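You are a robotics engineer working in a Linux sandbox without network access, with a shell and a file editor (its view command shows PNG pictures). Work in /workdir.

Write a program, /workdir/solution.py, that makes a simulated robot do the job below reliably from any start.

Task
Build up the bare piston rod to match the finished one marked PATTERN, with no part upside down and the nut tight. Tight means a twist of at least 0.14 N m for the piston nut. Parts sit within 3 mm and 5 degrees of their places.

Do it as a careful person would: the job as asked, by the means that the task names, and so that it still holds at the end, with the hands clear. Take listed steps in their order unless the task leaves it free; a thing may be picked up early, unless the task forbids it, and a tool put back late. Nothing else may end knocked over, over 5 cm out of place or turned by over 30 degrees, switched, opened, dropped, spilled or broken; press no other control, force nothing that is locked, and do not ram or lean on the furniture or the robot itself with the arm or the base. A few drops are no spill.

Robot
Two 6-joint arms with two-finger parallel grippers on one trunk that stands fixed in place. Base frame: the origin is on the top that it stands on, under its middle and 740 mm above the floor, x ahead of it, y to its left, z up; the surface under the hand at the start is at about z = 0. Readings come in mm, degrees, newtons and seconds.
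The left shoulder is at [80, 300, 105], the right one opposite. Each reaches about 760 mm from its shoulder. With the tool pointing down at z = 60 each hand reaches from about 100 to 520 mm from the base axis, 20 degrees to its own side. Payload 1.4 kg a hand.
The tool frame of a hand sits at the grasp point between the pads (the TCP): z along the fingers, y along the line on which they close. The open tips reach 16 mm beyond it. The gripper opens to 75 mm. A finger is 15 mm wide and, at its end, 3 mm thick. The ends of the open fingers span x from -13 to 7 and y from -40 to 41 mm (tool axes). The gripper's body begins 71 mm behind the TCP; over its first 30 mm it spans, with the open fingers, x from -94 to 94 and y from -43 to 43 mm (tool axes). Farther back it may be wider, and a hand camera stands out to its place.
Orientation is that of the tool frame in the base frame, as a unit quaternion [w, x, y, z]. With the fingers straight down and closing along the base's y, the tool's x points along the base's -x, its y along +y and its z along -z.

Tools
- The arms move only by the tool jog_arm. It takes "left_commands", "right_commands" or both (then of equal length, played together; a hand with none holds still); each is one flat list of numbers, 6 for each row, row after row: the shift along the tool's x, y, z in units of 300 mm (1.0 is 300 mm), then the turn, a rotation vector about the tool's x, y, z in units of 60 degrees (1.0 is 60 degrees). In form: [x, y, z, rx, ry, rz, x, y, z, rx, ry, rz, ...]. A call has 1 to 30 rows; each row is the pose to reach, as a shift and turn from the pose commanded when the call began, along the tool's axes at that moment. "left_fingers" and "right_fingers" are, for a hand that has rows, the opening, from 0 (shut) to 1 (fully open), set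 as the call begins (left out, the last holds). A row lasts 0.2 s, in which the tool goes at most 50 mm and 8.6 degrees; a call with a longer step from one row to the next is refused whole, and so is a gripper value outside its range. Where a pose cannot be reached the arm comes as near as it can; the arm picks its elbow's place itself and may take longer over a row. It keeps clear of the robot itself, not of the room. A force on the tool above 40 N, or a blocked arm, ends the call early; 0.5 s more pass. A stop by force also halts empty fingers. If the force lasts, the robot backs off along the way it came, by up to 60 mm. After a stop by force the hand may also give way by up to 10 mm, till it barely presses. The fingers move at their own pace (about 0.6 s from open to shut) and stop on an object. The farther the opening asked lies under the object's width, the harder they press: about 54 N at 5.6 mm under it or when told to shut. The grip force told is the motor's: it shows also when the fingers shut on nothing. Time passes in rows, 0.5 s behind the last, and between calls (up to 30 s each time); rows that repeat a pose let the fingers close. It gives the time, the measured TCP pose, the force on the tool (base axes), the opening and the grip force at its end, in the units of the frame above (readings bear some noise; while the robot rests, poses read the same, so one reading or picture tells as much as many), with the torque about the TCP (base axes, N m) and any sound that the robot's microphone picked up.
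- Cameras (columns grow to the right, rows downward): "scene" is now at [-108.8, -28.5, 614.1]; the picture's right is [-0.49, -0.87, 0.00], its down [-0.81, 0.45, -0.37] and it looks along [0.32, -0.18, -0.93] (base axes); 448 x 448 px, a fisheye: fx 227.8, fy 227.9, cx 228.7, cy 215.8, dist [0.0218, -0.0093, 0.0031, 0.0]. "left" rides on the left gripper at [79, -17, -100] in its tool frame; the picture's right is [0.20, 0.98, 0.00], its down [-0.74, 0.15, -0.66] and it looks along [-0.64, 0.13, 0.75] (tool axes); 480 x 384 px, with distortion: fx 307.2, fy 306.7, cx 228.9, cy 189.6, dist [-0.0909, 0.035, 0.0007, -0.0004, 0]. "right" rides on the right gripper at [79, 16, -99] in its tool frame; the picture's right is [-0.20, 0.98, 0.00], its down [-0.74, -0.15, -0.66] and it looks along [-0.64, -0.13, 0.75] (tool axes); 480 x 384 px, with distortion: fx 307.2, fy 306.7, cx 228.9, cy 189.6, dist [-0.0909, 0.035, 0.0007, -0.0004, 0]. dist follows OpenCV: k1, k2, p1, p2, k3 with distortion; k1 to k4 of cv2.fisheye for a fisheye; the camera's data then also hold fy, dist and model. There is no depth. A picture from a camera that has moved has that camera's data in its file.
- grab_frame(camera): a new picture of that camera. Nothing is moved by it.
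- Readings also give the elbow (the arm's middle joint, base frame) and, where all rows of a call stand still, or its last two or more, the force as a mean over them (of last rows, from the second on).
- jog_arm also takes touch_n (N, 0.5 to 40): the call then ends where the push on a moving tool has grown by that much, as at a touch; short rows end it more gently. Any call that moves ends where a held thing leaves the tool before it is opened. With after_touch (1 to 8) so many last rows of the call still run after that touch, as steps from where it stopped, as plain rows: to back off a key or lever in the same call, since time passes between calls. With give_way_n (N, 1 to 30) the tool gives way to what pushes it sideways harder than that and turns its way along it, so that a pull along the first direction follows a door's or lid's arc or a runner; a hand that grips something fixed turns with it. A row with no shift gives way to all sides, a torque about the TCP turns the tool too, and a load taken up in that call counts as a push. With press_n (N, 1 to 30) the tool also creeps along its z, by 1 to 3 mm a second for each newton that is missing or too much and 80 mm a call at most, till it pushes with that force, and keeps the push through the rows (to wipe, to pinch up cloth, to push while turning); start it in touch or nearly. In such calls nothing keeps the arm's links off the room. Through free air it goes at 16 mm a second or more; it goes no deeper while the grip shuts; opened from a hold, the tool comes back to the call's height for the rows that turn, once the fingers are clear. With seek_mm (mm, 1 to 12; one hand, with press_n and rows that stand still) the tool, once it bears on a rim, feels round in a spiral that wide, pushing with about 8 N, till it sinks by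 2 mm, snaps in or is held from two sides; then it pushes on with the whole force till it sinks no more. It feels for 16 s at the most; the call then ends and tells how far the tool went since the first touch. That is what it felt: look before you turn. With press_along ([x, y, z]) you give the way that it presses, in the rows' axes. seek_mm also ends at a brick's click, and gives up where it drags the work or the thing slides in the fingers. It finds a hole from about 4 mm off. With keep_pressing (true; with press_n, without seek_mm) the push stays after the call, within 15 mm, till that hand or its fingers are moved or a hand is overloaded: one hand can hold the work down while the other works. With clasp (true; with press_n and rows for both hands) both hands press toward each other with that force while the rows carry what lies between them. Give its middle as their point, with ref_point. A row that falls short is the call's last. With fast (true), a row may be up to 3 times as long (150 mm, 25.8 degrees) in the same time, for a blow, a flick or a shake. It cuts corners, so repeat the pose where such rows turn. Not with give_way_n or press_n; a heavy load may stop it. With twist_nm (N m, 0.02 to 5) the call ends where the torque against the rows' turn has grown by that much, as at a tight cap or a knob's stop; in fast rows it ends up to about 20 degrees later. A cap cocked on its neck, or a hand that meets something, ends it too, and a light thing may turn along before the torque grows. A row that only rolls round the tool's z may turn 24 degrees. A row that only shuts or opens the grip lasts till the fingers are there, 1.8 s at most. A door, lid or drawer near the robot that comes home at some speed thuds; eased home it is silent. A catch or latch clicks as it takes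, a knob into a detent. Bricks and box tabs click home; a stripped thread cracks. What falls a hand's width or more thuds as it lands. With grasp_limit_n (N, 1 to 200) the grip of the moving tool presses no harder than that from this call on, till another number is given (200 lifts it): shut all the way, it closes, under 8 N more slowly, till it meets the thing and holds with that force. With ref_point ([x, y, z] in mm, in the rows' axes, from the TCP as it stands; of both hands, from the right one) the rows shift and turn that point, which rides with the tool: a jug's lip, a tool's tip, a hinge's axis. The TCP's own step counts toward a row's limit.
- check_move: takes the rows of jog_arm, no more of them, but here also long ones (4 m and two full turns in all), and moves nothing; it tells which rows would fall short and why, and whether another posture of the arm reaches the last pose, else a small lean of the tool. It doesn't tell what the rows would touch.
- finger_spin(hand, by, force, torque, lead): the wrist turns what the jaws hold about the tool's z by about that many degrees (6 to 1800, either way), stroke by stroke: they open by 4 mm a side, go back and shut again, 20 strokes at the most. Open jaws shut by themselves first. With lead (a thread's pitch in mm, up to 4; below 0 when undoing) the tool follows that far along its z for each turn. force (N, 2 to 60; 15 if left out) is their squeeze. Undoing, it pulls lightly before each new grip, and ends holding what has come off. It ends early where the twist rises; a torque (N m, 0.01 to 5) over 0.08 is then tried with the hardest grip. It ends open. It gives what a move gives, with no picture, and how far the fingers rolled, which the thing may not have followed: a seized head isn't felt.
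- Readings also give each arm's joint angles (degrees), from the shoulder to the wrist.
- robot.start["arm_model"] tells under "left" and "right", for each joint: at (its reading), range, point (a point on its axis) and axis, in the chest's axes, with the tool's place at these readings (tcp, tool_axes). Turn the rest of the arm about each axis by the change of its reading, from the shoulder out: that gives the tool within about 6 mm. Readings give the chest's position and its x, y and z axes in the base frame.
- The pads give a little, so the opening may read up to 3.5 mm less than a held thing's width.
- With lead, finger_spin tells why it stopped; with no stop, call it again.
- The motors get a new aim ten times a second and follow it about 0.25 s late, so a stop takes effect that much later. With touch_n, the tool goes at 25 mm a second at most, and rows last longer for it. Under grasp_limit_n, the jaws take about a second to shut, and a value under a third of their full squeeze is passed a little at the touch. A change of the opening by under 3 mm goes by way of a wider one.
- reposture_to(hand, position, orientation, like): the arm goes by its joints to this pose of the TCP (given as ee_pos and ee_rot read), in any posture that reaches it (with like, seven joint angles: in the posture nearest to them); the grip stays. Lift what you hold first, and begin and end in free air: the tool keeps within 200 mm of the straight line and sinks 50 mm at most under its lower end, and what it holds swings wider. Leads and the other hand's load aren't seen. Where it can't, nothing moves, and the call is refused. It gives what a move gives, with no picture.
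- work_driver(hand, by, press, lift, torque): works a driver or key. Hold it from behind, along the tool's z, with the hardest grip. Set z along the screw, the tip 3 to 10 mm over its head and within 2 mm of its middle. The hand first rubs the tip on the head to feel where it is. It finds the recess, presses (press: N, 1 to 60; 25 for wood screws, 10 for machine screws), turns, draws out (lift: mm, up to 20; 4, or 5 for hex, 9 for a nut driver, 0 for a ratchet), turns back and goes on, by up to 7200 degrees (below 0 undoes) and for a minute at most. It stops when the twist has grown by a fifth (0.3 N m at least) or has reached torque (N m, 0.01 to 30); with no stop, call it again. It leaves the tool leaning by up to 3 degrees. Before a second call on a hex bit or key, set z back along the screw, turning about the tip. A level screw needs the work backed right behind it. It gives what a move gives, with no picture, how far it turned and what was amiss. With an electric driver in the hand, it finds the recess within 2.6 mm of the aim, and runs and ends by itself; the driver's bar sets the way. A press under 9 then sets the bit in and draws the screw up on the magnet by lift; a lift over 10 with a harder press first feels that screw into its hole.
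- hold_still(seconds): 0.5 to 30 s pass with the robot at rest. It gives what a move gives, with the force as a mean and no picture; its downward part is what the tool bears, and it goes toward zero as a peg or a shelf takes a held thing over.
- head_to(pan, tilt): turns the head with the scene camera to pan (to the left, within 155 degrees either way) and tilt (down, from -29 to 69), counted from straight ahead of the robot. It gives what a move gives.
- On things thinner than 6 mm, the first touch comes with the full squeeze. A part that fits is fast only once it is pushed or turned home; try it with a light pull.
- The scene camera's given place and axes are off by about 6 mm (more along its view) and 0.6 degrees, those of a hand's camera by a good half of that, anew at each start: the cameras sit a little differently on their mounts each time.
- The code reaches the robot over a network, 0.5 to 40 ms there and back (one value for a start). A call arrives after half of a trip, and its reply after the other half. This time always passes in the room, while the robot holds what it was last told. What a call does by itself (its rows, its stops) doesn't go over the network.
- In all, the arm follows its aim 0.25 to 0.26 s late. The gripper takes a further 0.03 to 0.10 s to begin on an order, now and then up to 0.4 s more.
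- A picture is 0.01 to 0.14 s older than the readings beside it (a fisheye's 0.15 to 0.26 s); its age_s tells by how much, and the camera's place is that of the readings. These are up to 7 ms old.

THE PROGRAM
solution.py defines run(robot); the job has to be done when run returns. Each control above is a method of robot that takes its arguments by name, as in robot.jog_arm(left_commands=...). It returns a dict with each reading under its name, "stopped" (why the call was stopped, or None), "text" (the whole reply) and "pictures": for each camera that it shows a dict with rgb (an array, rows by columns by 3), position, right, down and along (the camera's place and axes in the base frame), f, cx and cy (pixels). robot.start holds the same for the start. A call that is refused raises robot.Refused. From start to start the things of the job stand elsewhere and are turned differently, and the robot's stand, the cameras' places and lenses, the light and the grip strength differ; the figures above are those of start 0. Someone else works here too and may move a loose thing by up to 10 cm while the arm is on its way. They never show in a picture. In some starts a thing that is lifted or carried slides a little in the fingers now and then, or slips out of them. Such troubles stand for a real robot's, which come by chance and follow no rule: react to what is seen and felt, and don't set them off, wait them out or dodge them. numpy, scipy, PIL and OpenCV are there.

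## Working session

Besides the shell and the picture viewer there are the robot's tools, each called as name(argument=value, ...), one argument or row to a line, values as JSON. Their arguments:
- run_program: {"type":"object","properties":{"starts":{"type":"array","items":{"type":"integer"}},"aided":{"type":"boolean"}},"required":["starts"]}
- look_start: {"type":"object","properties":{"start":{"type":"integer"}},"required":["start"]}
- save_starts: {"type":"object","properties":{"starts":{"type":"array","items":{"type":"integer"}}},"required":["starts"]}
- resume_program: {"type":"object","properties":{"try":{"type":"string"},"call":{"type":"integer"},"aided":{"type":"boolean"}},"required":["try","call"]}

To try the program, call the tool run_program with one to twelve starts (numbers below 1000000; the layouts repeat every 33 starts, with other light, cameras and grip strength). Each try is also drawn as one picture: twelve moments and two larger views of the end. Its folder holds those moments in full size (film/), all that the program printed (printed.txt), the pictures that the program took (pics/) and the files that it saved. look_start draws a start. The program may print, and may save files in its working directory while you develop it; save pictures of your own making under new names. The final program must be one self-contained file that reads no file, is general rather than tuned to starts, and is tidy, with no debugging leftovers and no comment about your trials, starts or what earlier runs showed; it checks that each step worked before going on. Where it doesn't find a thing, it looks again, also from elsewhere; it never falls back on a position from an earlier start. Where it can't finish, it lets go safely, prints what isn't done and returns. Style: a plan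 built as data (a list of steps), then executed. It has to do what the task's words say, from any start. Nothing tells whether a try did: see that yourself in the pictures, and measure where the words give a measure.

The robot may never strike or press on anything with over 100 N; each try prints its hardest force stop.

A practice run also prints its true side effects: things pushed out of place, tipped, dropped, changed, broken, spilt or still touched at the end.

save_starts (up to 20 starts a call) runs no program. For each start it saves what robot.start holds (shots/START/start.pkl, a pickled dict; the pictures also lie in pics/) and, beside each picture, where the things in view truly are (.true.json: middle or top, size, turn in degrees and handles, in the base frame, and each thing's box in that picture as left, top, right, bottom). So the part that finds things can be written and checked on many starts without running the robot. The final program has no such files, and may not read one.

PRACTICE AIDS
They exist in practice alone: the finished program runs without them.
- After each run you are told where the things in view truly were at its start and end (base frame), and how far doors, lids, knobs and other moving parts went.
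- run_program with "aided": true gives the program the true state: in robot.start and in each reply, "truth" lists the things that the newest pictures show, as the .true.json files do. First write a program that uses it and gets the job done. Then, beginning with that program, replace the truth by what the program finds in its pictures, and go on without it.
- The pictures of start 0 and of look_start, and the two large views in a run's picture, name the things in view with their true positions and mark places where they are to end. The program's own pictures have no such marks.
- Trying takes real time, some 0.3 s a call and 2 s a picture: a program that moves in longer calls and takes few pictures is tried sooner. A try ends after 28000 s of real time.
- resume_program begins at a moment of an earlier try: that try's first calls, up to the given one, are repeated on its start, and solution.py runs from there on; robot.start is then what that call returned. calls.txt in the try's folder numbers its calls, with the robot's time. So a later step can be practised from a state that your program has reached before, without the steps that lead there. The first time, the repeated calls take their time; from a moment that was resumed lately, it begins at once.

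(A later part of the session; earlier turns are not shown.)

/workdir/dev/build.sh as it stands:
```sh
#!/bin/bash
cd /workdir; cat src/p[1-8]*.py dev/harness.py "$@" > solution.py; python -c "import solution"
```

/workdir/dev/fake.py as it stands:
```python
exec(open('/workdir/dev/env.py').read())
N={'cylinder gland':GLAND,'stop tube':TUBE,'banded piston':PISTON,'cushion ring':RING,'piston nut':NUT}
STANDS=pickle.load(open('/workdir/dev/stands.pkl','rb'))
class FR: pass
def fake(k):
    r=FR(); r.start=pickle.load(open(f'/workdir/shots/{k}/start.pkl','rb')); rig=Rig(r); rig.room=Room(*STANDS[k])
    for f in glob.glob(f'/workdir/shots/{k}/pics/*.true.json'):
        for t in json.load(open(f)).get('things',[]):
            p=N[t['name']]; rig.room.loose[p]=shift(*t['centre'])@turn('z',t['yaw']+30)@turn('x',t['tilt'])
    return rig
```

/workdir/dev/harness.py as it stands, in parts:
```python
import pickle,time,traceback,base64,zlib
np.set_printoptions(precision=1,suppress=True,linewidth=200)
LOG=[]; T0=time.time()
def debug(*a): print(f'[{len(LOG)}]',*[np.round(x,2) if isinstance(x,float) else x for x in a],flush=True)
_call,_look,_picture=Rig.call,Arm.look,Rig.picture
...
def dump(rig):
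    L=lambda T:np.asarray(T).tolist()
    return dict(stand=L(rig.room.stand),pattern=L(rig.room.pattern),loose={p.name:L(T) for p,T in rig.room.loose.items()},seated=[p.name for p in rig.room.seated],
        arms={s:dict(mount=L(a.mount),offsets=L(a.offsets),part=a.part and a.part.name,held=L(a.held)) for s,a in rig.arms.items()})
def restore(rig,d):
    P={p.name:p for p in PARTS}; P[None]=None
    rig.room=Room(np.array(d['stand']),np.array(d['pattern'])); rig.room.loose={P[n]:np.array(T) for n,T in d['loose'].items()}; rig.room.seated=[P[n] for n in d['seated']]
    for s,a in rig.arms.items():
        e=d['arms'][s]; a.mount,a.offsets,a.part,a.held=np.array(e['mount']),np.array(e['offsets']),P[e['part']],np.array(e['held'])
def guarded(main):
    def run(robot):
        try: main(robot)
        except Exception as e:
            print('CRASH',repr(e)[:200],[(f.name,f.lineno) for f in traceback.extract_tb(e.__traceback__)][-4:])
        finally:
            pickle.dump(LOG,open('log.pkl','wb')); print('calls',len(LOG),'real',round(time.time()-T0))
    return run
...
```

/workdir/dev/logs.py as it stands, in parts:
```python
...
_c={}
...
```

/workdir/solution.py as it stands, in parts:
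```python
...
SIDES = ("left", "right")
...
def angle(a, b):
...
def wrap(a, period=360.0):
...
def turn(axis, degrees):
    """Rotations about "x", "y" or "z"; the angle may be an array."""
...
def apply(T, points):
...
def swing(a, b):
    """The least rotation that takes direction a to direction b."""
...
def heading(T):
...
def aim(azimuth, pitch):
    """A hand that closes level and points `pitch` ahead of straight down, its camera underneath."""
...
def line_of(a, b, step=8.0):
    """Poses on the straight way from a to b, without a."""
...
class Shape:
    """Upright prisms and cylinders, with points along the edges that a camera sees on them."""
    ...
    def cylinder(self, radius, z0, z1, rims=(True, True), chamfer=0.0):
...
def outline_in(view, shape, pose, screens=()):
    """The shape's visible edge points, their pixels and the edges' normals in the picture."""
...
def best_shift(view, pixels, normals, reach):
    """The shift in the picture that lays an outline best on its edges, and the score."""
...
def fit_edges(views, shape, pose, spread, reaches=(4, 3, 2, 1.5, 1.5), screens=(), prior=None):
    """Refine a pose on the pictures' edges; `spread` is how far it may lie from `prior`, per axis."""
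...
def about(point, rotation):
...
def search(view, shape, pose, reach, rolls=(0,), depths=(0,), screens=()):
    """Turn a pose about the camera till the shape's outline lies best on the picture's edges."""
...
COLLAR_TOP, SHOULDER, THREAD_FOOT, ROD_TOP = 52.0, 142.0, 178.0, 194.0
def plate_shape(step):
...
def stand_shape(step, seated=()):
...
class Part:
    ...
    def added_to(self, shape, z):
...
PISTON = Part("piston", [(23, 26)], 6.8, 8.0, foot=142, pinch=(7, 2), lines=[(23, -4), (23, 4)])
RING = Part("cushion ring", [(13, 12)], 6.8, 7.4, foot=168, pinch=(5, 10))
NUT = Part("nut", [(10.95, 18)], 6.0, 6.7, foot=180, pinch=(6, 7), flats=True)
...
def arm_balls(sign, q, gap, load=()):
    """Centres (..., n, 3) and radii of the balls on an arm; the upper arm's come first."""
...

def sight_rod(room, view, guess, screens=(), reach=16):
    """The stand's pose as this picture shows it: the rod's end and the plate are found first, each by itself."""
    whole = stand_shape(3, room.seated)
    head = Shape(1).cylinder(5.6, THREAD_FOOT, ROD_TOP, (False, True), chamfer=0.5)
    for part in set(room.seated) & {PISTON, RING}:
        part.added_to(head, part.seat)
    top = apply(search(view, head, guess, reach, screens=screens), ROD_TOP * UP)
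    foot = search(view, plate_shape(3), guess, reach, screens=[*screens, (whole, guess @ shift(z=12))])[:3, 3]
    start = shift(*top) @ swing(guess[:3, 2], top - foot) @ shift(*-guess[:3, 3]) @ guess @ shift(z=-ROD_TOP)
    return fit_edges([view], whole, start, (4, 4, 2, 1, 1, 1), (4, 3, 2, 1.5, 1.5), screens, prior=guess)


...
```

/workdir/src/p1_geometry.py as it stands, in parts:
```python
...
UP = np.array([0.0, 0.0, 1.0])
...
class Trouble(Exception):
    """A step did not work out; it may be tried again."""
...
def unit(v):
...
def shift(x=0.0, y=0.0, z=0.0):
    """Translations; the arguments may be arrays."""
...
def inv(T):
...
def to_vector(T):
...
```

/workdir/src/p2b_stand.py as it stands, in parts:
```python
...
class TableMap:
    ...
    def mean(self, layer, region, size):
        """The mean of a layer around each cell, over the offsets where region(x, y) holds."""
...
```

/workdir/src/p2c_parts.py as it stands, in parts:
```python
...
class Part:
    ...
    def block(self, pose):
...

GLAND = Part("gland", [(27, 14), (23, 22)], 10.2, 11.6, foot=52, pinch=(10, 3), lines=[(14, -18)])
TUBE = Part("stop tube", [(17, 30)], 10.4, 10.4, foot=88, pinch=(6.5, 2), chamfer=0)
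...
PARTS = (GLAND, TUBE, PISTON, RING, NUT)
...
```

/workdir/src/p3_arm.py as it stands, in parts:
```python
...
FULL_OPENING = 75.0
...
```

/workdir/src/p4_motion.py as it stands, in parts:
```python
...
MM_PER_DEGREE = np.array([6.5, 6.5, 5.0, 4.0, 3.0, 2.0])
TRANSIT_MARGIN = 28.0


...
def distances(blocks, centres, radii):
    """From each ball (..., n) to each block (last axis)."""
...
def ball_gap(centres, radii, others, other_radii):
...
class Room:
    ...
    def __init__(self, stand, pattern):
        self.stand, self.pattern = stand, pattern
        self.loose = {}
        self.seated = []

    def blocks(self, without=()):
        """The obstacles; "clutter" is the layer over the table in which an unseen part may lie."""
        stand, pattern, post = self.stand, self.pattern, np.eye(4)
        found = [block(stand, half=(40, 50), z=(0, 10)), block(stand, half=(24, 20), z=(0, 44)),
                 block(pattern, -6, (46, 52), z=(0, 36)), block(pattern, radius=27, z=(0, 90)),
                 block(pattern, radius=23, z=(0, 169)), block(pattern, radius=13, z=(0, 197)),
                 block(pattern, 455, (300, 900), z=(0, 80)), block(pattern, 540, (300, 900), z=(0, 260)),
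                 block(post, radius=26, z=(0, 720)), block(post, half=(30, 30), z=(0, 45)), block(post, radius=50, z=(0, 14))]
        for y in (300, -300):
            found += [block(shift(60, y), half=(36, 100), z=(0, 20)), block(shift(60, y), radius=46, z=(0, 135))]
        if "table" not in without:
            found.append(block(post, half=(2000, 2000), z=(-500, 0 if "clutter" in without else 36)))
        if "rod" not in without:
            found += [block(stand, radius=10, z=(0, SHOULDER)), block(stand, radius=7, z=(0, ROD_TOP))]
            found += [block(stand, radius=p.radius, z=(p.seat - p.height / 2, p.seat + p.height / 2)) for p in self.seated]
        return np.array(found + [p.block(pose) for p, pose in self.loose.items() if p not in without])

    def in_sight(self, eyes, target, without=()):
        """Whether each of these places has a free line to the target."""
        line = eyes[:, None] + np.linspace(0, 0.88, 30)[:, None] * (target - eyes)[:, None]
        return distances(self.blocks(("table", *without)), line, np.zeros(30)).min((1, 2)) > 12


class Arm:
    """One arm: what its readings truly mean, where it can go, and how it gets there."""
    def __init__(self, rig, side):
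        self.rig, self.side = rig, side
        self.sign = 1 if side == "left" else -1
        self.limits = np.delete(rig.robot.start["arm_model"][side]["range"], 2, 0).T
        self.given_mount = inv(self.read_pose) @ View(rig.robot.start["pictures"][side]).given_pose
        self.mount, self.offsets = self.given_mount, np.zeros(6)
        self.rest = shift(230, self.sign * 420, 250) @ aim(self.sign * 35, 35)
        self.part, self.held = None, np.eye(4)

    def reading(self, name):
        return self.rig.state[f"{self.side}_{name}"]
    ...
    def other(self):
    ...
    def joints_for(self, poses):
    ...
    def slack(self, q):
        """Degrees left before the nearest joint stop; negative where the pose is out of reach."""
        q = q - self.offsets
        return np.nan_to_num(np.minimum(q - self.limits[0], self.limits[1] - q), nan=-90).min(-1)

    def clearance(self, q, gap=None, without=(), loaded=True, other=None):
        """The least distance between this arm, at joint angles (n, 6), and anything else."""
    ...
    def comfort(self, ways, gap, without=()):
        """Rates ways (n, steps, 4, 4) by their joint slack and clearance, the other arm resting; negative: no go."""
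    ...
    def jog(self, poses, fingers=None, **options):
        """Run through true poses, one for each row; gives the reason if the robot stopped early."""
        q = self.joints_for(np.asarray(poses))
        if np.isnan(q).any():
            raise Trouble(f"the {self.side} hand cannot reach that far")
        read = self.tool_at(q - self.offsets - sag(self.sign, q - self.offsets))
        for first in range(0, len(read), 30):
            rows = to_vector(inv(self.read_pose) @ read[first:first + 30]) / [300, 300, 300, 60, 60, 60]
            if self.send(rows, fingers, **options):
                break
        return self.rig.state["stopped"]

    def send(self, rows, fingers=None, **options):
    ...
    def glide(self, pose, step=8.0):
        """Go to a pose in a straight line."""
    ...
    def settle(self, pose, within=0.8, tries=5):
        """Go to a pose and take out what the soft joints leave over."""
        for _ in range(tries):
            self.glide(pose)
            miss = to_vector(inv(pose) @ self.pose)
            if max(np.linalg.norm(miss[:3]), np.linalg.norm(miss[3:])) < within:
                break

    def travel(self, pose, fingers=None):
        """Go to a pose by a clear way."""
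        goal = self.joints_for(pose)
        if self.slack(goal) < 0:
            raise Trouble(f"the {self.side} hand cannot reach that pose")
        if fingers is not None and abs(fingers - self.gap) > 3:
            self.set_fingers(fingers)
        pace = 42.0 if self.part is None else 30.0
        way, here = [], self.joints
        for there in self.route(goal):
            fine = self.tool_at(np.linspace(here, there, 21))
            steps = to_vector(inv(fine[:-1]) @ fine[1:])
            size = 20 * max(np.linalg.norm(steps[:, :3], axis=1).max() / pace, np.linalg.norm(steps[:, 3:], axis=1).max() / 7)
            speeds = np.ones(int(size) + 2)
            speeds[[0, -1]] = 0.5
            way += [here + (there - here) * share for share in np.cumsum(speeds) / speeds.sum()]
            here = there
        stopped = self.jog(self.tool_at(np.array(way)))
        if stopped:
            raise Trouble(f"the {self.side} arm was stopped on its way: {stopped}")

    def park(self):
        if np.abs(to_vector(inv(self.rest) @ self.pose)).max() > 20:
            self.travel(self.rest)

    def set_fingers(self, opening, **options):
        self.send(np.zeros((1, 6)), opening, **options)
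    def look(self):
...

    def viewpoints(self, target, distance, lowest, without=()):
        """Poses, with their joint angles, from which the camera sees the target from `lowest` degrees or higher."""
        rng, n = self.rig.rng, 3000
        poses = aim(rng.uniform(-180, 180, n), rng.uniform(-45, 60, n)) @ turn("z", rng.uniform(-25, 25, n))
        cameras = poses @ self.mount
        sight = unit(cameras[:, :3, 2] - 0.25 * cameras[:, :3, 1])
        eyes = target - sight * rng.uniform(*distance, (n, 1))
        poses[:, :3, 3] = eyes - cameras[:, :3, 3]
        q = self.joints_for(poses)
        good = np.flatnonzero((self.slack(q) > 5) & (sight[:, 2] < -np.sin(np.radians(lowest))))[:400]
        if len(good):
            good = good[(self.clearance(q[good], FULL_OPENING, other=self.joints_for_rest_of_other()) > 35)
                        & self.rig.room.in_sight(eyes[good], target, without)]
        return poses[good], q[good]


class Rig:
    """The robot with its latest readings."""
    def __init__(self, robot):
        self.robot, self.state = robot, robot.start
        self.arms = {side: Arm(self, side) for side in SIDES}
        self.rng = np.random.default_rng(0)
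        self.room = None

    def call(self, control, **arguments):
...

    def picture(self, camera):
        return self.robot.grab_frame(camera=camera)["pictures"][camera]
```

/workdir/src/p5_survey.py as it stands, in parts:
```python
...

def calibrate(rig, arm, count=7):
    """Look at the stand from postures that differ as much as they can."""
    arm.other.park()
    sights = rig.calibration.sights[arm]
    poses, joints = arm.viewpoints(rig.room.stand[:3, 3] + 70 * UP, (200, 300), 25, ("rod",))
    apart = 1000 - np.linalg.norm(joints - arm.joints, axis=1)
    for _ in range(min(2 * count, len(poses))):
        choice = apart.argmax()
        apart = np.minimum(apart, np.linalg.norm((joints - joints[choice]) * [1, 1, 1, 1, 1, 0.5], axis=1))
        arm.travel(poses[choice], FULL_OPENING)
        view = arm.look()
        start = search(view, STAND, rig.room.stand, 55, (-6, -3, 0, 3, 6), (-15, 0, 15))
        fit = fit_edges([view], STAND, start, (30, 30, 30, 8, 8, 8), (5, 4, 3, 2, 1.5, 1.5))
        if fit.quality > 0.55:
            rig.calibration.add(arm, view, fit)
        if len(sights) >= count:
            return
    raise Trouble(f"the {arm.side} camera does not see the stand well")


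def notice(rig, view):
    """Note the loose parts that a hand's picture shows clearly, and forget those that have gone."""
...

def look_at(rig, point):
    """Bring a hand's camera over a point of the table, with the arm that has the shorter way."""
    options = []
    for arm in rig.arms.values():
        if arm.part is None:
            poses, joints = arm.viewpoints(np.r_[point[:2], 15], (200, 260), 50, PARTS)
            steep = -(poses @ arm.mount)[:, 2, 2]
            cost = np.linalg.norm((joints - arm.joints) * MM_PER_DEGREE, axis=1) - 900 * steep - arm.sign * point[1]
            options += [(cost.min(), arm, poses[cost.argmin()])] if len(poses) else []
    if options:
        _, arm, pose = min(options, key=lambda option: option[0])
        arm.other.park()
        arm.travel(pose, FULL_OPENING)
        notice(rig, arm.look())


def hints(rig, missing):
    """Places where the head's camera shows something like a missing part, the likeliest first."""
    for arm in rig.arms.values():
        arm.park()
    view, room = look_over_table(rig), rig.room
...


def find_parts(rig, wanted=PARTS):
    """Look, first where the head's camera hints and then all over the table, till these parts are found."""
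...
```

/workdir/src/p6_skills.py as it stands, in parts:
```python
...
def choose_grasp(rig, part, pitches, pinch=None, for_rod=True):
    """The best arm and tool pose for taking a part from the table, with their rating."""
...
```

```bash
cd /workdir && cp -r src dev/src_v1 && python - <<'E'
import re
def sub(path, old, new, count=1):
    s=open(path).read(); assert s.count(old)>=1,(path,old); open(path,'w').write(s.replace(old,new,count))
p='src/p4_motion.py'
sub(p,'''[block(shift(60, y), half=(36, 100), z=(0, 20)), block(shift(60, y), radius=46, z=(0, 135))]''',
      '''[block(shift(60, y), half=(39, 111), z=(0, 62)), block(shift(54, y), radius=63, z=(0, 138))]''')
sub(p,'''        self.seated = []

''','''        self.seated = []
        self.maybe_on_rod = None

''')
sub(p,'''        self.part, self.held = None, np.eye(4)

    def reading''','''        self.part, self.held, self.stance = None, np.eye(4), np.eye(4)
        self.shunned = []

    def reading''')
sub(p,'''        """Degrees left before the nearest joint stop; negative where the pose is out of reach."""
        q = q - self.offsets
        return np.nan_to_num(np.minimum(q - self.limits[0], self.limits[1] - q), nan=-90).min(-1)
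''','''        """Degrees left before a joint stop or a posture that was not reached; negative where out of reach."""
        least = np.minimum(q - self.offsets - self.limits[0], self.limits[1] + self.offsets - q).min(-1)
        for posture in self.shunned:
            least = np.minimum(least, 3 * (np.linalg.norm(q - posture, axis=-1) - 8))
        return np.nan_to_num(least, nan=-90)
''')
sub(p,'''        for _ in range(tries):
            self.glide(pose)
            miss = to_vector(inv(pose) @ self.pose)
            if max(np.linalg.norm(miss[:3]), np.linalg.norm(miss[3:])) < within:
                break
''','''        for _ in range(tries):
            self.glide(pose)
            if self.miss(pose) < within or np.linalg.norm(self.reading("force")) > 15:
                break
        self.expect(pose, 4)

    def miss(self, pose):
        return np.linalg.norm(to_vector(inv(pose) @ self.pose).reshape(2, 3), axis=1).max()

    def expect(self, pose, within):
        if self.miss(pose) > within:
            self.shunned.append(self.joints_for(pose))
            raise Trouble(f"the {self.side} hand fell short by {self.miss(pose):.0f} mm")

    def press_down(self, force, **options):
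        self.send(np.zeros((5, 6)), press_n=force, press_along=(-self.pose[2, :3]).tolist(), **options)

    def withdraw(self):
        """Leave a tight place by the straight way that gains the most room."""
        pose, best = self.pose, (self.clearance(self.joints[None])[0], None)
        if best[0] > 15:
            return
        for direction in unit([UP, UP - pose[:3, 2], -pose[:3, 2]]):
            way = shift(*np.outer(direction, np.arange(0, 181, 6))) @ pose
            q = self.joints_for(way)
            room = np.minimum(self.clearance(q), TRANSIT_MARGIN)
            room[np.maximum.accumulate((room < np.maximum.accumulate(room) - 4) | (self.slack(q) < -1))] = -99
            if room.max() > best[0] + 4:
                best = room.max(), way[room.argmax()]
        if best[1] is not None:
            self.glide(best[1], 6)
''')
sub(p,'''            raise Trouble(f"the {self.side} arm was stopped on its way: {stopped}")
''','''            raise Trouble(f"the {self.side} arm was stopped on its way: {stopped}")
        self.expect(pose, 25)
''')
sub(p,'''    def viewpoints(self, target, distance, lowest, without=()):
        """Poses, with their joint angles, from which the camera sees the target from `lowest` degrees or higher."""''',
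'''    def viewpoints(self, target, distance, elevation, without=()):
        """Poses, with their joint angles, from which the camera sees the target within these ranges."""''')
sub(p,'''        good = np.flatnonzero((self.slack(q) > 5) & (sight[:, 2] < -np.sin(np.radians(lowest))))[:400]
''','''        steep = np.degrees(np.arcsin(-sight[:, 2]))
        good = np.flatnonzero((self.slack(q) > 5) & (steep > elevation[0]) & (steep < elevation[1]))[:400]
''')
sub(p,'''    def picture(self, camera):''','''    def holder(self, part):
        return next((arm for arm in self.arms.values() if arm.part is part), None)

    def picture(self, camera):''')
sub('src/p2c_parts.py','pinch=(10, 3)','pinch=(12, 3)')
p='src/p5_survey.py'
sub(p,'(200, 300), 25, ("rod",))','(200, 300), (25, 90), ("rod",))')
s=open(p).read()
a=s.index('def look_at(rig'); b=s.index('def hints(')
s=s[:a]+'''def view_of(rig, target, distance, elevation, without):
    """A picture of a point from a free hand, by a short way and near the middle of the range of elevation."""
    options = []
    for arm in rig.arms.values():
        if arm.part is None:
            poses, joints = arm.viewpoints(target, distance, elevation, without)
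            steep = np.degrees(np.arcsin(unit((poses @ arm.mount)[:, :3, 3] - target)[:, 2]))
            cost = np.linalg.norm((joints - arm.joints) * MM_PER_DEGREE, axis=1) + 8 * abs(steep - np.mean(elevation))
            cost += rig.rng.uniform(0, 300 * rig.setbacks, len(cost)) - arm.sign * target[1]
            options += [(cost.min(), arm, poses[cost.argmin()])] if len(poses) else []
    if not options:
        return None
    _, arm, pose = min(options, key=lambda option: option[0])
    arm.other.park()
    arm.travel(pose, FULL_OPENING)
    return arm.look()


def look_at(rig, point):
    view = view_of(rig, np.r_[point[:2], 15], (200, 260), (50, 110), PARTS)
    if view:
        notice(rig, view)


'''+s[b:]
open(p,'w').write(s)
sub('src/p4_motion.py','''        self.room = None
''','''        self.room = self.calibration = None
        self.setbacks = 0
''')
E
cat > dev/t36.py <<'E'
exec(open('/workdir/dev/logs.py').read())
import collections
c=collections.Counter()
for k in range(33):
    rig=fake(k); out=[]
    for p in rig.room.loose:
        r,arm,goal=choose_grasp(rig,p,(-15,0,15,30),(11,4),False) if p is GLAND else choose_grasp(rig,p,(-20,-25,-30,-35))
        c[p.name,r>2]+=1
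        if r<=3:
            r2=choose_grasp(rig,p,(-30,-15,0,15,30,45),None,False)[0]
            print(k,p.name,rig.room.loose[p][:2,3].round(),round(r,1),'any grip',round(r2,1))
print(c)
E
time python dev/t36.py
```

```text
7 nut [419. -63.] 2.3 any grip 18.9
31 cushion ring [94. 39.] 2.0 any grip 17.7
32 stop tube [ 127. -136.] 2.5 any grip 18.9
Counter({('gland', np.True_): 28, ('stop tube', np.True_): 28, ('piston', np.True_): 27, ('cushion ring', np.True_): 26, ('nut', np.True_): 22, ('cushion ring', np.False_): 1})
real	0m8.190s
user	0m7.744s
sys	0m0.481s
```

```bash
cd /workdir && python - <<'E'
def sub(path, old, new, count=1):
    s=open(path).read(); assert s.count(old)>=1,(path,old); open(path,'w').write(s.replace(old,new,count))
p='src/p5_survey.py'
sub(p,'''def view_of(rig, target, distance, elevation, without):
    """A picture of a point from a free hand, by a short way and near the middle of the range of elevation."""''',
'''def view_of(rig, target, distance, elevation, without=()):
    """A free hand's picture of a point, from about this elevation; None if no hand gets there."""''')
sub(p,'arm.viewpoints(target, distance, elevation, without)','arm.viewpoints(target, distance, (0.6 * elevation, 1.6 * elevation), without)')
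sub(p,'abs(steep - np.mean(elevation))','abs(steep - elevation)')
sub(p,'(200, 260), (50, 110), PARTS)','(200, 260), 82, PARTS)')
s=open('src/p6_skills.py').read()
a=s.index('def sight_rod(')
open('src/p6_skills.py','w').write(s[:a])
E
cat > src/p6_skills.py <<'E'
# ------------------------------------------------------------- handling parts

LIFT = 70.0
AZIMUTHS = np.arange(0.0, 360.0, 6.0)
ROD_PITCHES = (-20, -25, -30, -35)      # with these, the rod passes between the fingers and the camera
ANY_PITCHES = (-30, -15, 0, 15, 30)
FLANGE_PINCH = (11, 4)


def grip_on(part, azimuth, pitch, pinch=None):
    """The tool's pose in the part's frame; `pinch` is how far over its middle and how far along the fingers."""
    height, depth = pinch or part.pinch
    return shift(z=height) @ aim(azimuth, pitch) @ shift(x=2, z=-depth)


def upright(pose):
    return shift(*pose[:3, 3]) @ turn("z", heading(pose))


def opening_for(part):
    return min(2 * part.radius + 18, FULL_OPENING)


def hover_height(part):
    return ROD_TOP + 12 + part.height / 2


def rod_ways(arm, part, grip):
    """For each turn about the rod, the tool's poses from over the rod down to the part's seat, and their rating."""
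    heights = np.linspace(hover_height(part), part.seat, 4)
    ways = arm.rig.room.stand @ shift(z=heights) @ turn("z", AZIMUTHS)[:, None] @ grip
    return ways, arm.comfort(ways, part.width + 10, ("rod", "clutter", part))


def held_for_rod(arm):
    axis = arm.held[:3, 2]
    return axis[0] > 0.25 and axis[2] < 0 and rod_ways(arm, arm.part, inv(arm.held))[1].max() > 0


def best_grasp(rig, part, pitches, pinch=None, for_rod=False):
    """The rating, arm and tool pose of the best way to take a standing part from the table."""
    options = []
    for arm, pitch in itertools.product(rig.arms.values(), pitches):
        azimuths = np.arange(0.0, 360.0, 60.0) if part.flats else AZIMUTHS
        goals = upright(rig.room.loose[part]) @ grip_on(part, azimuths, pitch, pinch)
        rating = arm.comfort(shift(z=[0, 30, LIFT]) @ goals[:, None], opening_for(part), ("table", part))
        later = rod_ways(arm, part, grip_on(part, 0, pitch))[1].max() if for_rod else rating.max()
        options.append((min(rating.max(), later) + 0.05 * (rating.max() + later), arm, goals[rating.argmax()]))
    return max(options, key=lambda option: option[0])


def choose_grasp(rig, part):
    """A grip that suits the rod if there is one, else any; with the part's width between the fingers."""
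    if rig.room.loose[part][2, 2] < 0:
        return *best_grasp(rig, part, ANY_PITCHES[1:], FLANGE_PINCH), 2 * part.radius
    grasp = best_grasp(rig, part, ROD_PITCHES, for_rod=True)
    return *(grasp if grasp[0] > 2.5 else best_grasp(rig, part, ANY_PITCHES)), part.width


def close_on(arm, part, pose, width):
    """Shut the fingers on a part that lies at this pose."""
    held = inv(arm.pose) @ pose
    arm.set_fingers(0)
    if not width - 5 < arm.gap < width + 3.5:
        raise Trouble(f"the fingers missed the {part.name}")
    axis = held[:3, 2]
    arm.part, arm.held = part, shift(y=-held[1, 3]) @ about(held[:3, 3], swing(axis, axis * [1, 0, 1])) @ held


def let_go(arm, opening):
    arm.set_fingers(opening)
    arm.part = None


def measure_held(arm, view):
    """Fit the held part in a picture of its own hand's camera."""
    part, pose = arm.part, arm.pose @ arm.held
    if arm.gap < part.width - 5:
        raise Trouble(f"the {part.name} has left the fingers")
    spread = (3, 3, 3, 2, 2, 10 if part.flats else 0.01)
    fit = max((fit_edges([view], part.shape, start, spread, (6, 4, 3, 2, 1.5, 1.5))
               for start in (pose, search(view, part.shape, pose, 25, depths=(-6, 0, 6)))), key=lambda fit: fit.quality)
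    held = inv(arm.pose) @ fit.pose
    debug("in hand", part.name, fit.quality, held[:3, 3] - arm.held[:3, 3], round(angle(held[:3, 2], arm.held[:3, 2]), 1), arm.gap)
    if fit.quality > 0.3:
        arm.held = held


def pick_up(rig, part):
    """Take a part from the table; it is looked at again from right above and between the fingers."""
    room = rig.room
    rating, arm, goal, width = choose_grasp(rig, part)
    debug("pick", part.name, arm.side, rating, room.loose[part][:3, 3])
    if rating <= 0:
        del room.loose[part]
        raise Trouble(f"no hand gets at the {part.name}")
    arm.other.park()
    planned = room.loose[part]
    arm.travel(shift(z=LIFT) @ goal, FULL_OPENING)
    pose = notice(rig, arm.look()).get(part)
    if pose is None or np.linalg.norm(pose[:3, 3] - planned[:3, 3]) > 25 or pose[:3, 2] @ planned[:3, 2] < 0.9:
        raise Trouble(f"the {part.name} is not where it was")
    twist = wrap(heading(pose) - heading(planned), 60) if part.flats else 0
    goal = shift(*pose[:3, 3]) @ turn("z", twist) @ shift(*-planned[:3, 3]) @ goal
    if arm.comfort((shift(z=[0, 30]) @ goal)[None], opening_for(part), ("table", part))[0] < -1.4:
        raise Trouble(f"something is in the way of taking the {part.name}")
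    arm.set_fingers(opening_for(part))
    arm.settle(shift(z=part.height / 2 + 6) @ goal, 1.5)
    arm.settle(goal)
    fit = fit_edges([arm.look()], part.shape, pose, (3, 3, 2, 0.5, 0.5, 5), (6, 4, 3, 2, 1.5))
    debug("at grasp", fit.quality, to_vector(inv(pose) @ fit.pose)[:3], arm.miss(goal), arm.reading("force"))
    del room.loose[part]
    close_on(arm, part, fit.pose if fit.quality > 0.4 else pose, width)
    arm.stance = shift(*-pose[:2, 3]) @ pose
    arm.glide(shift(z=LIFT) @ goal, 6)
    measure_held(arm, arm.look())


def set_down(arm):
    """Put the held part on a free place of the table, if possible one from where it can be taken for the rod."""
    rig, part, n = arm.rig, arm.part, 600
    places = shift(rig.rng.uniform(150, 430, n), rig.rng.uniform(-330, 330, n)) @ turn("z", rig.rng.uniform(0, 360, n)) @ arm.stance
    free = distances(rig.room.blocks(("table",)), places[:, :3, 3], np.full(n, part.radius)).min(1)
    rating = arm.comfort(shift(z=[0, 30, LIFT]) @ (places @ inv(arm.held))[:, None], opening_for(part), ("table",))
    options = []
    for place in places[np.argsort(-np.minimum(rating, free - 35))[:min(8, np.sum((rating > 0) & (free > 35)))]]:
        rig.room.loose[part] = place
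        options.append((best_grasp(rig, part, ROD_PITCHES[1::2], for_rod=True)[0], place))
        del rig.room.loose[part]
    if not options:
        raise Trouble(f"there is no free place for the {part.name}")
    place = max(options, key=lambda option: option[0])[1]
    debug("set down", part.name, place[:3, 3], [round(o[0], 1) for o in options])
    arm.other.park()
    arm.travel(shift(z=LIFT) @ place @ inv(arm.held))
    measure_held(arm, arm.look())
    arm.settle(shift(z=10) @ place @ inv(arm.held), 1.5)
    arm.jog(line_of(arm.pose, shift(z=-2) @ place @ inv(arm.held), 2), touch_n=6)
    let_go(arm, opening_for(part))
    arm.glide(shift(z=LIFT) @ arm.pose)
    rig.room.loose[part] = place


def choose_handover(giver, taker):
    """Where the giver holds the gland out, and the taker's grip on it, fingers crossed."""
    rng, n, best = giver.rig.rng, 6000, (0, None, None)
    places = shift(rng.uniform(130, 430, n), rng.uniform(-220, 220, n), rng.uniform(110, 330, n))
    glands = places @ turn("z", rng.uniform(-180, 180, n)) @ turn("y", rng.uniform(40, 140, n)) @ turn("z", rng.uniform(-180, 180, n))
    giving = glands[:, None] @ inv(giver.held) @ shift(z=[0, -45])
    reached = giver.slack(giver.joints_for(giving)).min(1) > 8
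    glands, giving = glands[reached], giving[reached]
    for cross in (90, -90):
        grip = grip_on(GLAND, heading(inv(giver.held)[:, [1]]) - 90 + cross, -50)
        taking = glands[:, None] @ shift(z=[0, 45]) @ grip
        for i in np.flatnonzero(taker.slack(taker.joints_for(taking)).min(1) > 8)[:150]:
            ways = [(giver, giver.joints_for(giving[i])), (taker, taker.joints_for(taking[i]))]
            room = min(arm.clearance(q, FULL_OPENING, ("other arm",)).min() for arm, q in ways)
            balls = [arm_balls(arm.sign, q[0], 66) for arm, q in ways]
            apart = ball_gap(balls[0][0][:12], balls[0][1][:12], *balls[1]), ball_gap(balls[1][0][:12], balls[1][1][:12], *balls[0])
            rating = min(min(arm.slack(q).min() for arm, q in ways), 20) + min(room, *apart, 40) - glands[i, 2, 3] / 15
            if min(room, *apart) > 20 and rating > best[0]:
                best = rating, giving[i, 0], grip
    if best[1] is None:
        raise Trouble("the hands find no place to meet")
    debug("handover", best[0], (best[1] @ giver.held)[:3, 3])
    return best[1:]


def hand_over(giver):
    """Pass the gland to the other hand, which takes it by its other end."""
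    taker = giver.other
    taker.park()
    offer, grip = choose_handover(giver, taker)
    giver.travel(offer)
    measure_held(giver, giver.look())
    gland = giver.pose @ giver.held
    taker.travel(gland @ shift(z=45) @ grip, FULL_OPENING)
    for back in (14, 0):
        view = taker.look()
        fit = fit_edges([view], GLAND.shape, search(view, GLAND.shape, gland, 25), (5, 5, 5, 1.5, 1.5, 0.01), (5, 4, 3, 2, 1.5))
        debug("taker sees", fit.quality, to_vector(inv(gland) @ fit.pose))
        if fit.quality < 0.3:
            raise Trouble("the gland is not seen in the other hand")
        gland = fit.pose
        taker.settle(gland @ shift(z=back) @ grip)
    close_on(taker, GLAND, gland, GLAND.width)
    taker.stance = shift(z=GLAND.height / 2)
    let_go(giver, FULL_OPENING)
    giver.glide(giver.pose @ shift(z=-45))
    measure_held(taker, taker.look())


def fetch(rig, part):
    """Get a part into a hand, in a grip that suits the rod; gives that arm."""
    for _ in range(6):
        arm = rig.holder(part)
        if arm is None:
            find_parts(rig, [part])
            pick_up(rig, part)
        elif held_for_rod(arm):
            return arm
        elif part is GLAND and arm.held[2, 2] > 0.5:
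            hand_over(arm)
        else:
            set_down(arm)
    raise Trouble(f"no grip on the {part.name} suits the rod")


E
cat > src/p7_rod.py <<'E'
# ------------------------------------------------------------- work on the rod

NUT_RESTS = 199.0       # height of the nut's middle before its thread takes
NUT_PINCH = (6, 6)
NUT_OPENING = 31.0
TIGHT = 0.4             # N m as read; well over the 0.14 asked, since the joints' friction shows in it


def sight_rod(room, view, screens=(), reach=16):
    """The stand's pose as this picture shows it: the rod's end and the plate are found first, each by itself."""
    whole, guess = stand_shape(3, room.seated), room.stand
    head = Shape(1).cylinder(5.6, THREAD_FOOT, ROD_TOP, (False, True), chamfer=0.5)
    for part in (PISTON, RING):
        if part in room.seated:
            part.added_to(head, part.seat)
    top = apply(search(view, head, guess, reach, screens=screens), ROD_TOP * UP)
    foot = search(view, plate_shape(3), guess, reach, screens=[*screens, (whole, guess @ shift(z=12))])[:3, 3]
    start = shift(*top) @ swing(guess[:3, 2], top - foot) @ shift(*-guess[:3, 3]) @ guess @ shift(z=-ROD_TOP)
    return fit_edges([view], whole, start, (4, 4, 2, 1, 1, 1), (4, 3, 2, 1.5, 1.5), screens, prior=guess)


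def find_on_rod(view, stand, part, others):
    """The best fit of a part anywhere along a rod that also bears the others."""
    screens = [(stand_shape(9, others), stand)]
    starts = stand @ shift(z=np.arange(part.seat - 2, ROD_TOP + part.height / 2 + 2, 2)[:, None]) @ turn("z", [0, 20, 40][:1 + 2 * part.flats])
    starts = starts.reshape(-1, 4, 4)
    scores = [best_shift(view, *outline_in(view, part.shape, start, screens)[1:], 1)[1] for start in starts]
    spread = (1, 1, 2, 1, 1, 15 if part.flats else 0.01)
    return max((fit_edges([view], part.shape, start, spread, (3, 2, 1.5, 1.5), screens) for start in starts[np.argsort(scores)[-4:]]),
               key=lambda fit: fit.quality)


def look_along(rig, guess, parts, height):
    """A side view of a stand that bears these parts, and the stand's pose in it."""
    view = view_of(rig, apply(guess, height * UP), (210, 260), 24, ("rod",))
    if view is None:
        raise Trouble("no hand gets a side view of the rod")
    shape = stand_shape(3, parts)
    fit = fit_edges([view], shape, search(view, shape, guess, 20, (-2, 0, 2)), (6, 6, 4, 1.5, 1.5, 2), (5, 4, 3, 2, 1.5, 1.5))
    debug("side view", fit.quality, fit.seen, to_vector(inv(guess) @ fit.pose))
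    if fit.quality < 0.35:
        raise Trouble("the rod does not show well from the side")
    return view, fit.pose


def inspect(rig, part):
    """A part's pose in the stand's frame as a side view shows it, or None if it is not on the rod."""
    others = [other for other in rig.room.seated if other is not part]
    view, stand = look_along(rig, rig.room.stand, others, 105)
    fit = find_on_rod(view, stand, part, others)
    debug("on rod", part.name, fit.quality, fit.seen, to_vector(inv(stand @ shift(z=part.seat)) @ fit.pose))
    return inv(stand) @ fit.pose if fit.quality > 0.35 else None


def line_up(arm):
    """Hold the part just over the rod's end; gives the rod's frame, turned as the part is."""
    part, room = arm.part, arm.rig.room
    arm.other.park()
    ways, rating = rod_ways(arm, part, inv(arm.held))
    over, spin = ways[rating.argmax(), 0], turn("z", AZIMUTHS[rating.argmax()])
    arm.travel(shift(*unit(-over[:3, 2] * [1, 1, 0]) * (1.5 * part.radius + 14)) @ over)
    view = arm.look()
    measure_held(arm, view)
    fit = sight_rod(room, view, [(part.shape, arm.pose @ arm.held)])
    debug("rod", arm.side, rating.max(), fit.quality, to_vector(inv(room.stand @ shift(z=ROD_TOP)) @ fit.pose @ shift(z=ROD_TOP)))
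    if fit.quality < 0.3:
        raise Trouble("the rod's end does not show well")
    stand = fit.pose
    arm.settle(stand @ spin @ shift(z=hover_height(part)) @ inv(arm.held), 2)
    arm.settle(stand @ spin @ shift(z=hover_height(part) - 8) @ inv(arm.held))
    view = arm.look()
    measure_held(arm, view)
    fit = fit_edges([view], stand_shape(3, room.seated), stand, (2, 2, 1, 0.5, 0.5, 0.5), (5, 4, 3, 2, 1.5), [(part.shape, arm.pose @ arm.held)])
    debug("again", fit.quality, to_vector(inv(stand @ shift(z=ROD_TOP)) @ fit.pose @ shift(z=ROD_TOP)))
    axis = (fit.pose if fit.quality > 0.3 else stand) @ spin
    arm.settle(axis @ shift(z=hover_height(part) - 9) @ inv(arm.held), 0.6)
    return axis


def lower(arm, axis, goal):
    """Slide the held part down the rod till its middle is at `goal`, feeling round where it catches."""
    def left():
        return (inv(axis) @ arm.pose @ arm.held)[2, 3] - goal

    part = arm.part
    for _ in range(5):
        arm.jog(line_of(arm.pose, axis @ shift(z=goal - 3) @ inv(arm.held), 2 if part is NUT else 3), touch_n=8)
        debug("down", left(), where(arm, axis), arm.reading("force"), bool(arm.rig.state["stopped"]))
        if left() > 1.5 and part is not NUT:
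            arm.press_down(10)
            debug("press", left(), where(arm, axis), arm.reading("force"))
        measure_held(arm, arm.look())
        if left() < 1.5:
            return
        arm.press_down(8, seek_mm=4)
        debug("seek", left(), where(arm, axis), arm.reading("force"), arm.rig.state["stopped"])
        if left() < 1.5:
            return
    raise Trouble(f"the {part.name} does not go down the rod")


def mount(rig, part):
    """Put a part on the rod, from wherever it is now, and see that it sits there."""
    room, goal = rig.room, NUT_RESTS if part is NUT else part.seat
    if room.maybe_on_rod is not part or rig.holder(part):
        arm = fetch(rig, part)
        axis = line_up(arm)
        room.maybe_on_rod = part
        lower(arm, axis, goal)
        let_go(arm, part.width + 12)
        arm.glide(shift(z=hover_height(part) - goal + 5) @ arm.pose)
    pose = inspect(rig, part)
    if pose is None:
        room.maybe_on_rod = None
        raise Trouble(f"the {part.name} is not on the rod")
    if pose[2, 3] > goal + 2.5:
        raise Trouble(f"the {part.name} sits {pose[2, 3] - goal:.0f} mm too high")
    room.seated.append(part)
    room.maybe_on_rod = None


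def choose_stroke(rig, nut):
    """The arm, and its poses over one clockwise stroke that starts on the nut's flats."""
    options = []
    for arm, pitch, sweep in itertools.product(rig.arms.values(), (30, 35, 40, 45, 50), (120, 60)):
        azimuths = heading(nut) + np.arange(0, 360, 60)[:, None] - np.arange(0, sweep + 1, 7.5)
        ways = shift(z=NUT.seat + 0.5) @ grip_on(NUT, azimuths, pitch, NUT_PINCH)
        tested = rig.room.stand @ np.concatenate([ways[:, :1] @ shift(z=-45), ways[:, ::2]], 1)
        rating = arm.comfort(tested, NUT_OPENING, ("rod", "clutter"))
        options.append((min(rating.max(), sweep / 20) + rating.max() / 100 + pitch / 1000, arm, ways[rating.argmax()]))
    rating, arm, way = max(options, key=lambda option: option[0])
    debug("stroke", arm.side, rating, len(way), round(angle(way[0][:3, 2], -UP)))
    if rating < 0.5:
        raise Trouble("no hand has room to turn the nut")
    return arm, way


def twist(arm, way):
    """Turn the gripped nut through one stroke; gives whether it has come tight."""
    gap, done = arm.gap, 0
    if arm.jog(way[1:], twist_nm=0.25):
        done = int(np.argmin([arm.miss(pose) for pose in way]))
        fine = [pose for a, b in zip(way[done:], way[done + 1:]) for pose in line_of(a, b, 8)]
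        readings = [0.0]
        for pose in fine:
            arm.jog([pose])
            readings.append(arm.reading("torque")[2])
            debug("   twist", readings[-1], arm.gap - gap, arm.miss(pose))
            if min(readings[-2:]) > TIGHT or arm.gap > gap + 0.7:
                return True
    debug("stroke", done, arm.reading("torque")[2], arm.gap, round(arm.miss(way[-1]), 1), tr(arm.rig, NUT))
    return False


def tighten(rig):
    """Screw the nut down, stroke by stroke, till its twist has grown."""
    nut = inspect(rig, NUT)
    if nut is None:
        raise Trouble("the nut is not seen on the rod")
    arm, way = choose_stroke(rig, nut)
    arm.other.park()
    arm.travel(rig.room.stand @ way[0] @ shift(z=-45), NUT_OPENING)
    fit = sight_rod(rig.room, arm.look())
    debug("nut view", fit.quality, to_vector(inv(rig.room.stand @ shift(z=ROD_TOP)) @ fit.pose @ shift(z=ROD_TOP)))
    way = (fit.pose if fit.quality > 0.3 else rig.room.stand) @ way
    arm.settle(way[0] @ shift(z=-20), 1.5)
    for _ in range(480 // (len(way) - 1)):
        arm.settle(way[0], 1.2)
        arm.set_fingers(0)
        if not NUT.width - 4 < arm.gap < NUT.width + 3:
            raise Trouble("the fingers missed the nut")
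        tight = twist(arm, shift(z=-1.5) @ way)
        arm.set_fingers(NUT_OPENING)
        if tight:
            arm.glide(arm.pose @ shift(z=-45))
            return
        arm.jog(way[::-1][1:])
    raise Trouble("the nut does not come tight")


E
cat > src/p8_plan.py <<'E'
# -------------------------------------------------------------------- the plan

def check_pattern(rig):
    """See that the PATTERN bears the known parts in the known places."""
    room = rig.room
    view = view_of(rig, apply(room.pattern, 105 * UP), (230, 300), 28, ("pattern",))
    if view is None:
        raise Trouble("no hand gets a view of the PATTERN")
    shape = stand_shape(3, PARTS)
    start = search(view, shape, room.pattern, 55, (-3, 0, 3), (-20, 0, 20))
    fit = fit_edges([view], shape, start, (20, 20, 10, 3, 3, 8), (5, 4, 3, 2, 1.5, 1.5))
    debug("pattern", fit.quality, fit.seen, to_vector(inv(room.pattern) @ fit.pose))
    compare(view, fit.pose)
    room.pattern = shift(*fit.pose[:2, 3]) @ turn("z", heading(fit.pose))


def compare(view, stand):
    fits = {part: find_on_rod(view, stand, part, [other for other in PARTS if other is not part]) for part in PARTS}
    debug("compare", [(round(f.quality, 2), round(float((inv(stand) @ f.pose)[2, 3] - p.seat), 1)) for p, f in fits.items()])


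def check_rod(rig):
    compare(*look_along(rig, rig.room.stand, PARTS, 105))


def clear_hands(rig):
    for arm in rig.arms.values():
        if arm.part is not None:
            set_down(arm)
    for arm in rig.arms.values():
        arm.park()


def recover(rig):
    """After a setback: see what the hands still hold and get them into free air."""
    rig.call("hold_still", seconds=1.5)
    for arm in rig.arms.values():
        if arm.part is not None and arm.gap < arm.part.width - 5:
            arm.part = None
        if arm.part is None and arm.reading("grasp_force") > 5:
            arm.set_fingers(min(arm.gap + 14, FULL_OPENING))
        arm.withdraw()


@dataclass
class Step:
    name: str
    action: callable
    arguments: tuple = ()
    tries: int = 4


PLAN = [
    Step("find the rod and the PATTERN", find_the_stands),
    *[Step(f"calibrate the {side} arm", calibrate, (side,)) for side in SIDES],
    Step("read the PATTERN", check_pattern),
    Step("find the loose parts", find_parts),
    *[Step(f"put the {part.name} on the rod", mount, (part,), tries=10) for part in PARTS],
    Step("screw the nut tight", tighten),
    Step("compare the rod with the PATTERN", check_rod),
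    Step("clear the hands", clear_hands),
]


def carry_out(rig, step):
    for rig.setbacks in range(step.tries):
        try:
            if rig.setbacks and rig.room:
                recover(rig)
            step.action(rig, *step.arguments)
            return True
        except Trouble as trouble:
            print(f"{step.name}: {trouble}")
            debug("   trouble", tr(rig))
    return False


def run(robot, first=0, rig=None):
    rig = rig or Rig(robot)
    for index, step in list(enumerate(PLAN))[first:]:
        if not carry_out(rig, step):
            print("Not done: " + "; ".join(left.name for left in PLAN[index:-1]))
            if rig.room:
                carry_out(rig, Step("get free", recover))
                carry_out(rig, PLAN[-1])
            return
    print("Done.")


E
python - <<'E'
def sub(path, old, new, count=1):
    s=open(path).read(); assert s.count(old)>=1,(path,old); open(path,'w').write(s.replace(old,new,count))
sub('src/p5_survey.py','''def calibrate(rig, arm, count=7):
    """Look at the stand from postures that differ as much as they can."""
''','''def calibrate(rig, side, count=7):
    """Look at the stand from postures that differ as much as they can."""
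    arm = rig.arms[side]
''')
sub('src/p4_motion.py','''    def in_sight(self, eyes, target, without=()):
        """Whether each of these places has a free line to the target."""
        line = eyes[:, None] + np.linspace(0, 0.88, 30)[:, None] * (target - eyes)[:, None]
        return distances(self.blocks(("table", *without)), line, np.zeros(30)).min((1, 2)) > 12
''','''    def in_sight(self, eyes, target, without=()):
        """Whether each of these places has a free line to the target, or to the thing in which it lies."""
        line = eyes[:, None] + np.linspace(0, 0.88, 30)[:, None] * (target - eyes)[:, None]
        blocks = self.blocks(("table", *without))
        blocks = blocks[np.linalg.norm(blocks[:, :2] - target[:2], axis=1) > 10]
        return distances(blocks, line, np.zeros(30)).min((1, 2)) > 12
''')
sub('src/p8_plan.py',', 28, ("pattern",))',', 28)')
sub('src/p7_rod.py',', 24, ("rod",))',', 24)')
sub('src/p5_survey.py',', (25, 90), ("rod",))',', (25, 90))')
sub('dev/harness.py','def guarded(main):','''NAMES={'cylinder gland':'gland','stop tube':'stop tube','banded piston':'piston','cushion ring':'cushion ring','piston nut':'nut'}
def tr(rig,part=None): return [(NAMES[t['name']][:5],*np.round(t['centre'],1).tolist(),round(t['tilt'])) for t in rig.state.get('truth',[]) if part is None or NAMES[t['name']]==part.name]
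def where(arm,axis):
    P=inv(axis)@arm.pose@arm.held
    return np.r_[apply(P,[0,0,-arm.part.height/2])[:2],np.degrees(P[:2,2])]
def guarded(main):''')
sub('dev/harness.py',"def debug(*a): print(f'[{len(LOG)}]',*[np.round(x,2) if isinstance(x,float) else x for x in a],flush=True)",
"""DBG=open('debug.txt','w') if os.path.basename(os.getcwd())!='workdir' else None
def debug(*a): _print(f'[{len(LOG)}]',*[np.round(x,2) if isinstance(x,float) else x for x in a],file=DBG,flush=True)
_print=print
def print(*a): _print(f'[{len(LOG)}]',*[str(x)[:150] for x in a]); debug('##',*a)""")
sub('dev/harness.py','import pickle,','import os,pickle,')
sub('dev/harness.py',"seated=[p.name for p in rig.room.seated],\n        arms={s:dict(","seated=[p.name for p in rig.room.seated],maybe=rig.room.maybe_on_rod and rig.room.maybe_on_rod.name,\n        arms={s:dict(stance=L(a.stance),")
sub('dev/harness.py',"e=d['arms'][s]; ","e=d['arms'][s]; rig.room.maybe_on_rod=P[d.get('maybe')]; a.stance=np.array(e.get('stance',np.eye(4))); ")
E
echo 'run=guarded(run)' > dev/full.py; dev/build.sh dev/full.py; grep -n "resumed\|getcwd" solution.py | head; cat runs/010_start9/calls.txt | head -3; ls runs/010_start9
```

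```text
1566:DBG=open('debug.txt','w') if os.path.basename(os.getcwd())!='workdir' else None
1605:def resumed(robot):
1 1.2 s head_to
2 1.2 s grab_frame
3 4.4 s jog_arm
calls.txt
film
film.png
log.pkl
pics
printed.txt
solution.py
```

```bash
cd /workdir && python - <<'E'
def sub(path, old, new, count=1):
    s=open(path).read(); assert s.count(old)>=1,(path,old); open(path,'w').write(s.replace(old,new,count))
sub('dev/harness.py',"DBG=open('debug.txt','w') if os.path.basename(os.getcwd())!='workdir' else None\n","")
sub('dev/harness.py',"file=DBG,flush=True)","file=open('debug.txt','a'),flush=True)")
sub('src/p7_rod.py','''    gap, done = arm.gap, 0
    if arm.jog(way[1:], twist_nm=0.25):
        done = int(np.argmin([arm.miss(pose) for pose in way]))
        fine = [pose for a, b in zip(way[done:], way[done + 1:]) for pose in line_of(a, b, 8)]
        readings = [0.0]
        for pose in fine:
            arm.jog([pose])
            readings.append(arm.reading("torque")[2])
            debug("   twist", readings[-1], arm.gap - gap, arm.miss(pose))
''','''    gap, done = arm.gap, 0
    if arm.jog(way[1:], twist_nm=0.25):
        done = int(np.argmin([arm.miss(pose) for pose in way]))
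        debug("   stop", arm.rig.state["stopped"][:90], arm.reading("torque")[2])
        readings = [0.0]
        for _ in range(2 * (len(way) - 1 - done)):
            arm.send([to_vector(inv(way[0]) @ way[1]) / 2 / ROW_UNITS])
            readings.append(arm.reading("torque")[2])
            debug("   twist", readings[-1], arm.gap - gap)
''')
sub('src/p4_motion.py',"/ [300, 300, 300, 60, 60, 60]","/ ROW_UNITS")
sub('src/p4_motion.py',"TRANSIT_MARGIN = 28.0\n","ROW_UNITS = np.array([300, 300, 300, 60, 60, 60])\nTRANSIT_MARGIN = 28.0\n")
E
dev/build.sh dev/full.py; tail -25 runs/014_start9/printed.txt | cut -c1-110
```

```text
[2] 0 18.0 58.7 lag 0.5 [-2.0, -3.3, 4.3] tz 0.04 [(195.0, 141.0)] []
[7] 1 18.2 59.0 lag 0.3 [-3.4, -3.4, 1.1] tz 0.01 [(195.0, 21.0)] []
[12] 2 18.2 59.1 lag 0.2 [-0.7, -3.9, 0.3] tz 0.06 [(194.0, -100.0)] []
[17] 3 18.2 58.7 lag 0.4 [-1.4, -2.5, 0.2] tz 0.06 [(194.0, 140.0)] []
[22] 4 18.2 58.6 lag 0.2 [0.0, 4.9, 2.8] tz 0.0 [(193.0, 20.0)] []
[27] 5 18.2 59.0 lag 0.5 [-0.6, -4.5, 0.3] tz 0.07 [(192.0, -100.0)] []
[32] 6 18.2 59.4 lag 0.6 [-2.2, -4.2, 0.8] tz 0.06 [(192.0, 141.0)] []
[37] 7 18.2 58.9 lag 0.7 [-1.2, -2.3, 0.6] tz 0.06 [(191.0, 21.0)] []
[42] 8 18.2 58.6 lag 0.8 [-1.1, -3.8, 0.3] tz 0.01 [(191.0, -99.0)] []
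[47] 9 18.2 59.2 lag 0.3 [-1.3, -2.6, 1.5] tz 0.04 [(190.0, 140.0)] []
[52] 10 18.2 58.6 lag 0.4 [-1.2, -3.9, 0.2] tz 0.04 [(190.0, 20.0)] []
[57] 11 18.2 58.6 lag 0.9 [-1.8, -3.8, 0.0] tz 0.13 [(189.0, -99.0)] []
[66] (0, 4) 18.2 59.1 lag 2.4 [1.4, -2.1, 5.8] tz 0.51 [(189.0, -120.0)] []
[70] (0, 8) 18.5 58.9 lag 2.1 [0.5, -0.8, 7.0] tz 0.48 [(189.0, -143.0)] []
[74] (0, 12) 20.0 59.1 lag 3.5 [-2.3, -5.8, 4.5] tz 0.74 [(189.0, -154.0)] []
[76] open 30.5 0.6 lag -77.3 [-0.9, 0.5, 1.3] tz 0.04 [(189.0, -155.0)] []
calls 76 real 530
```

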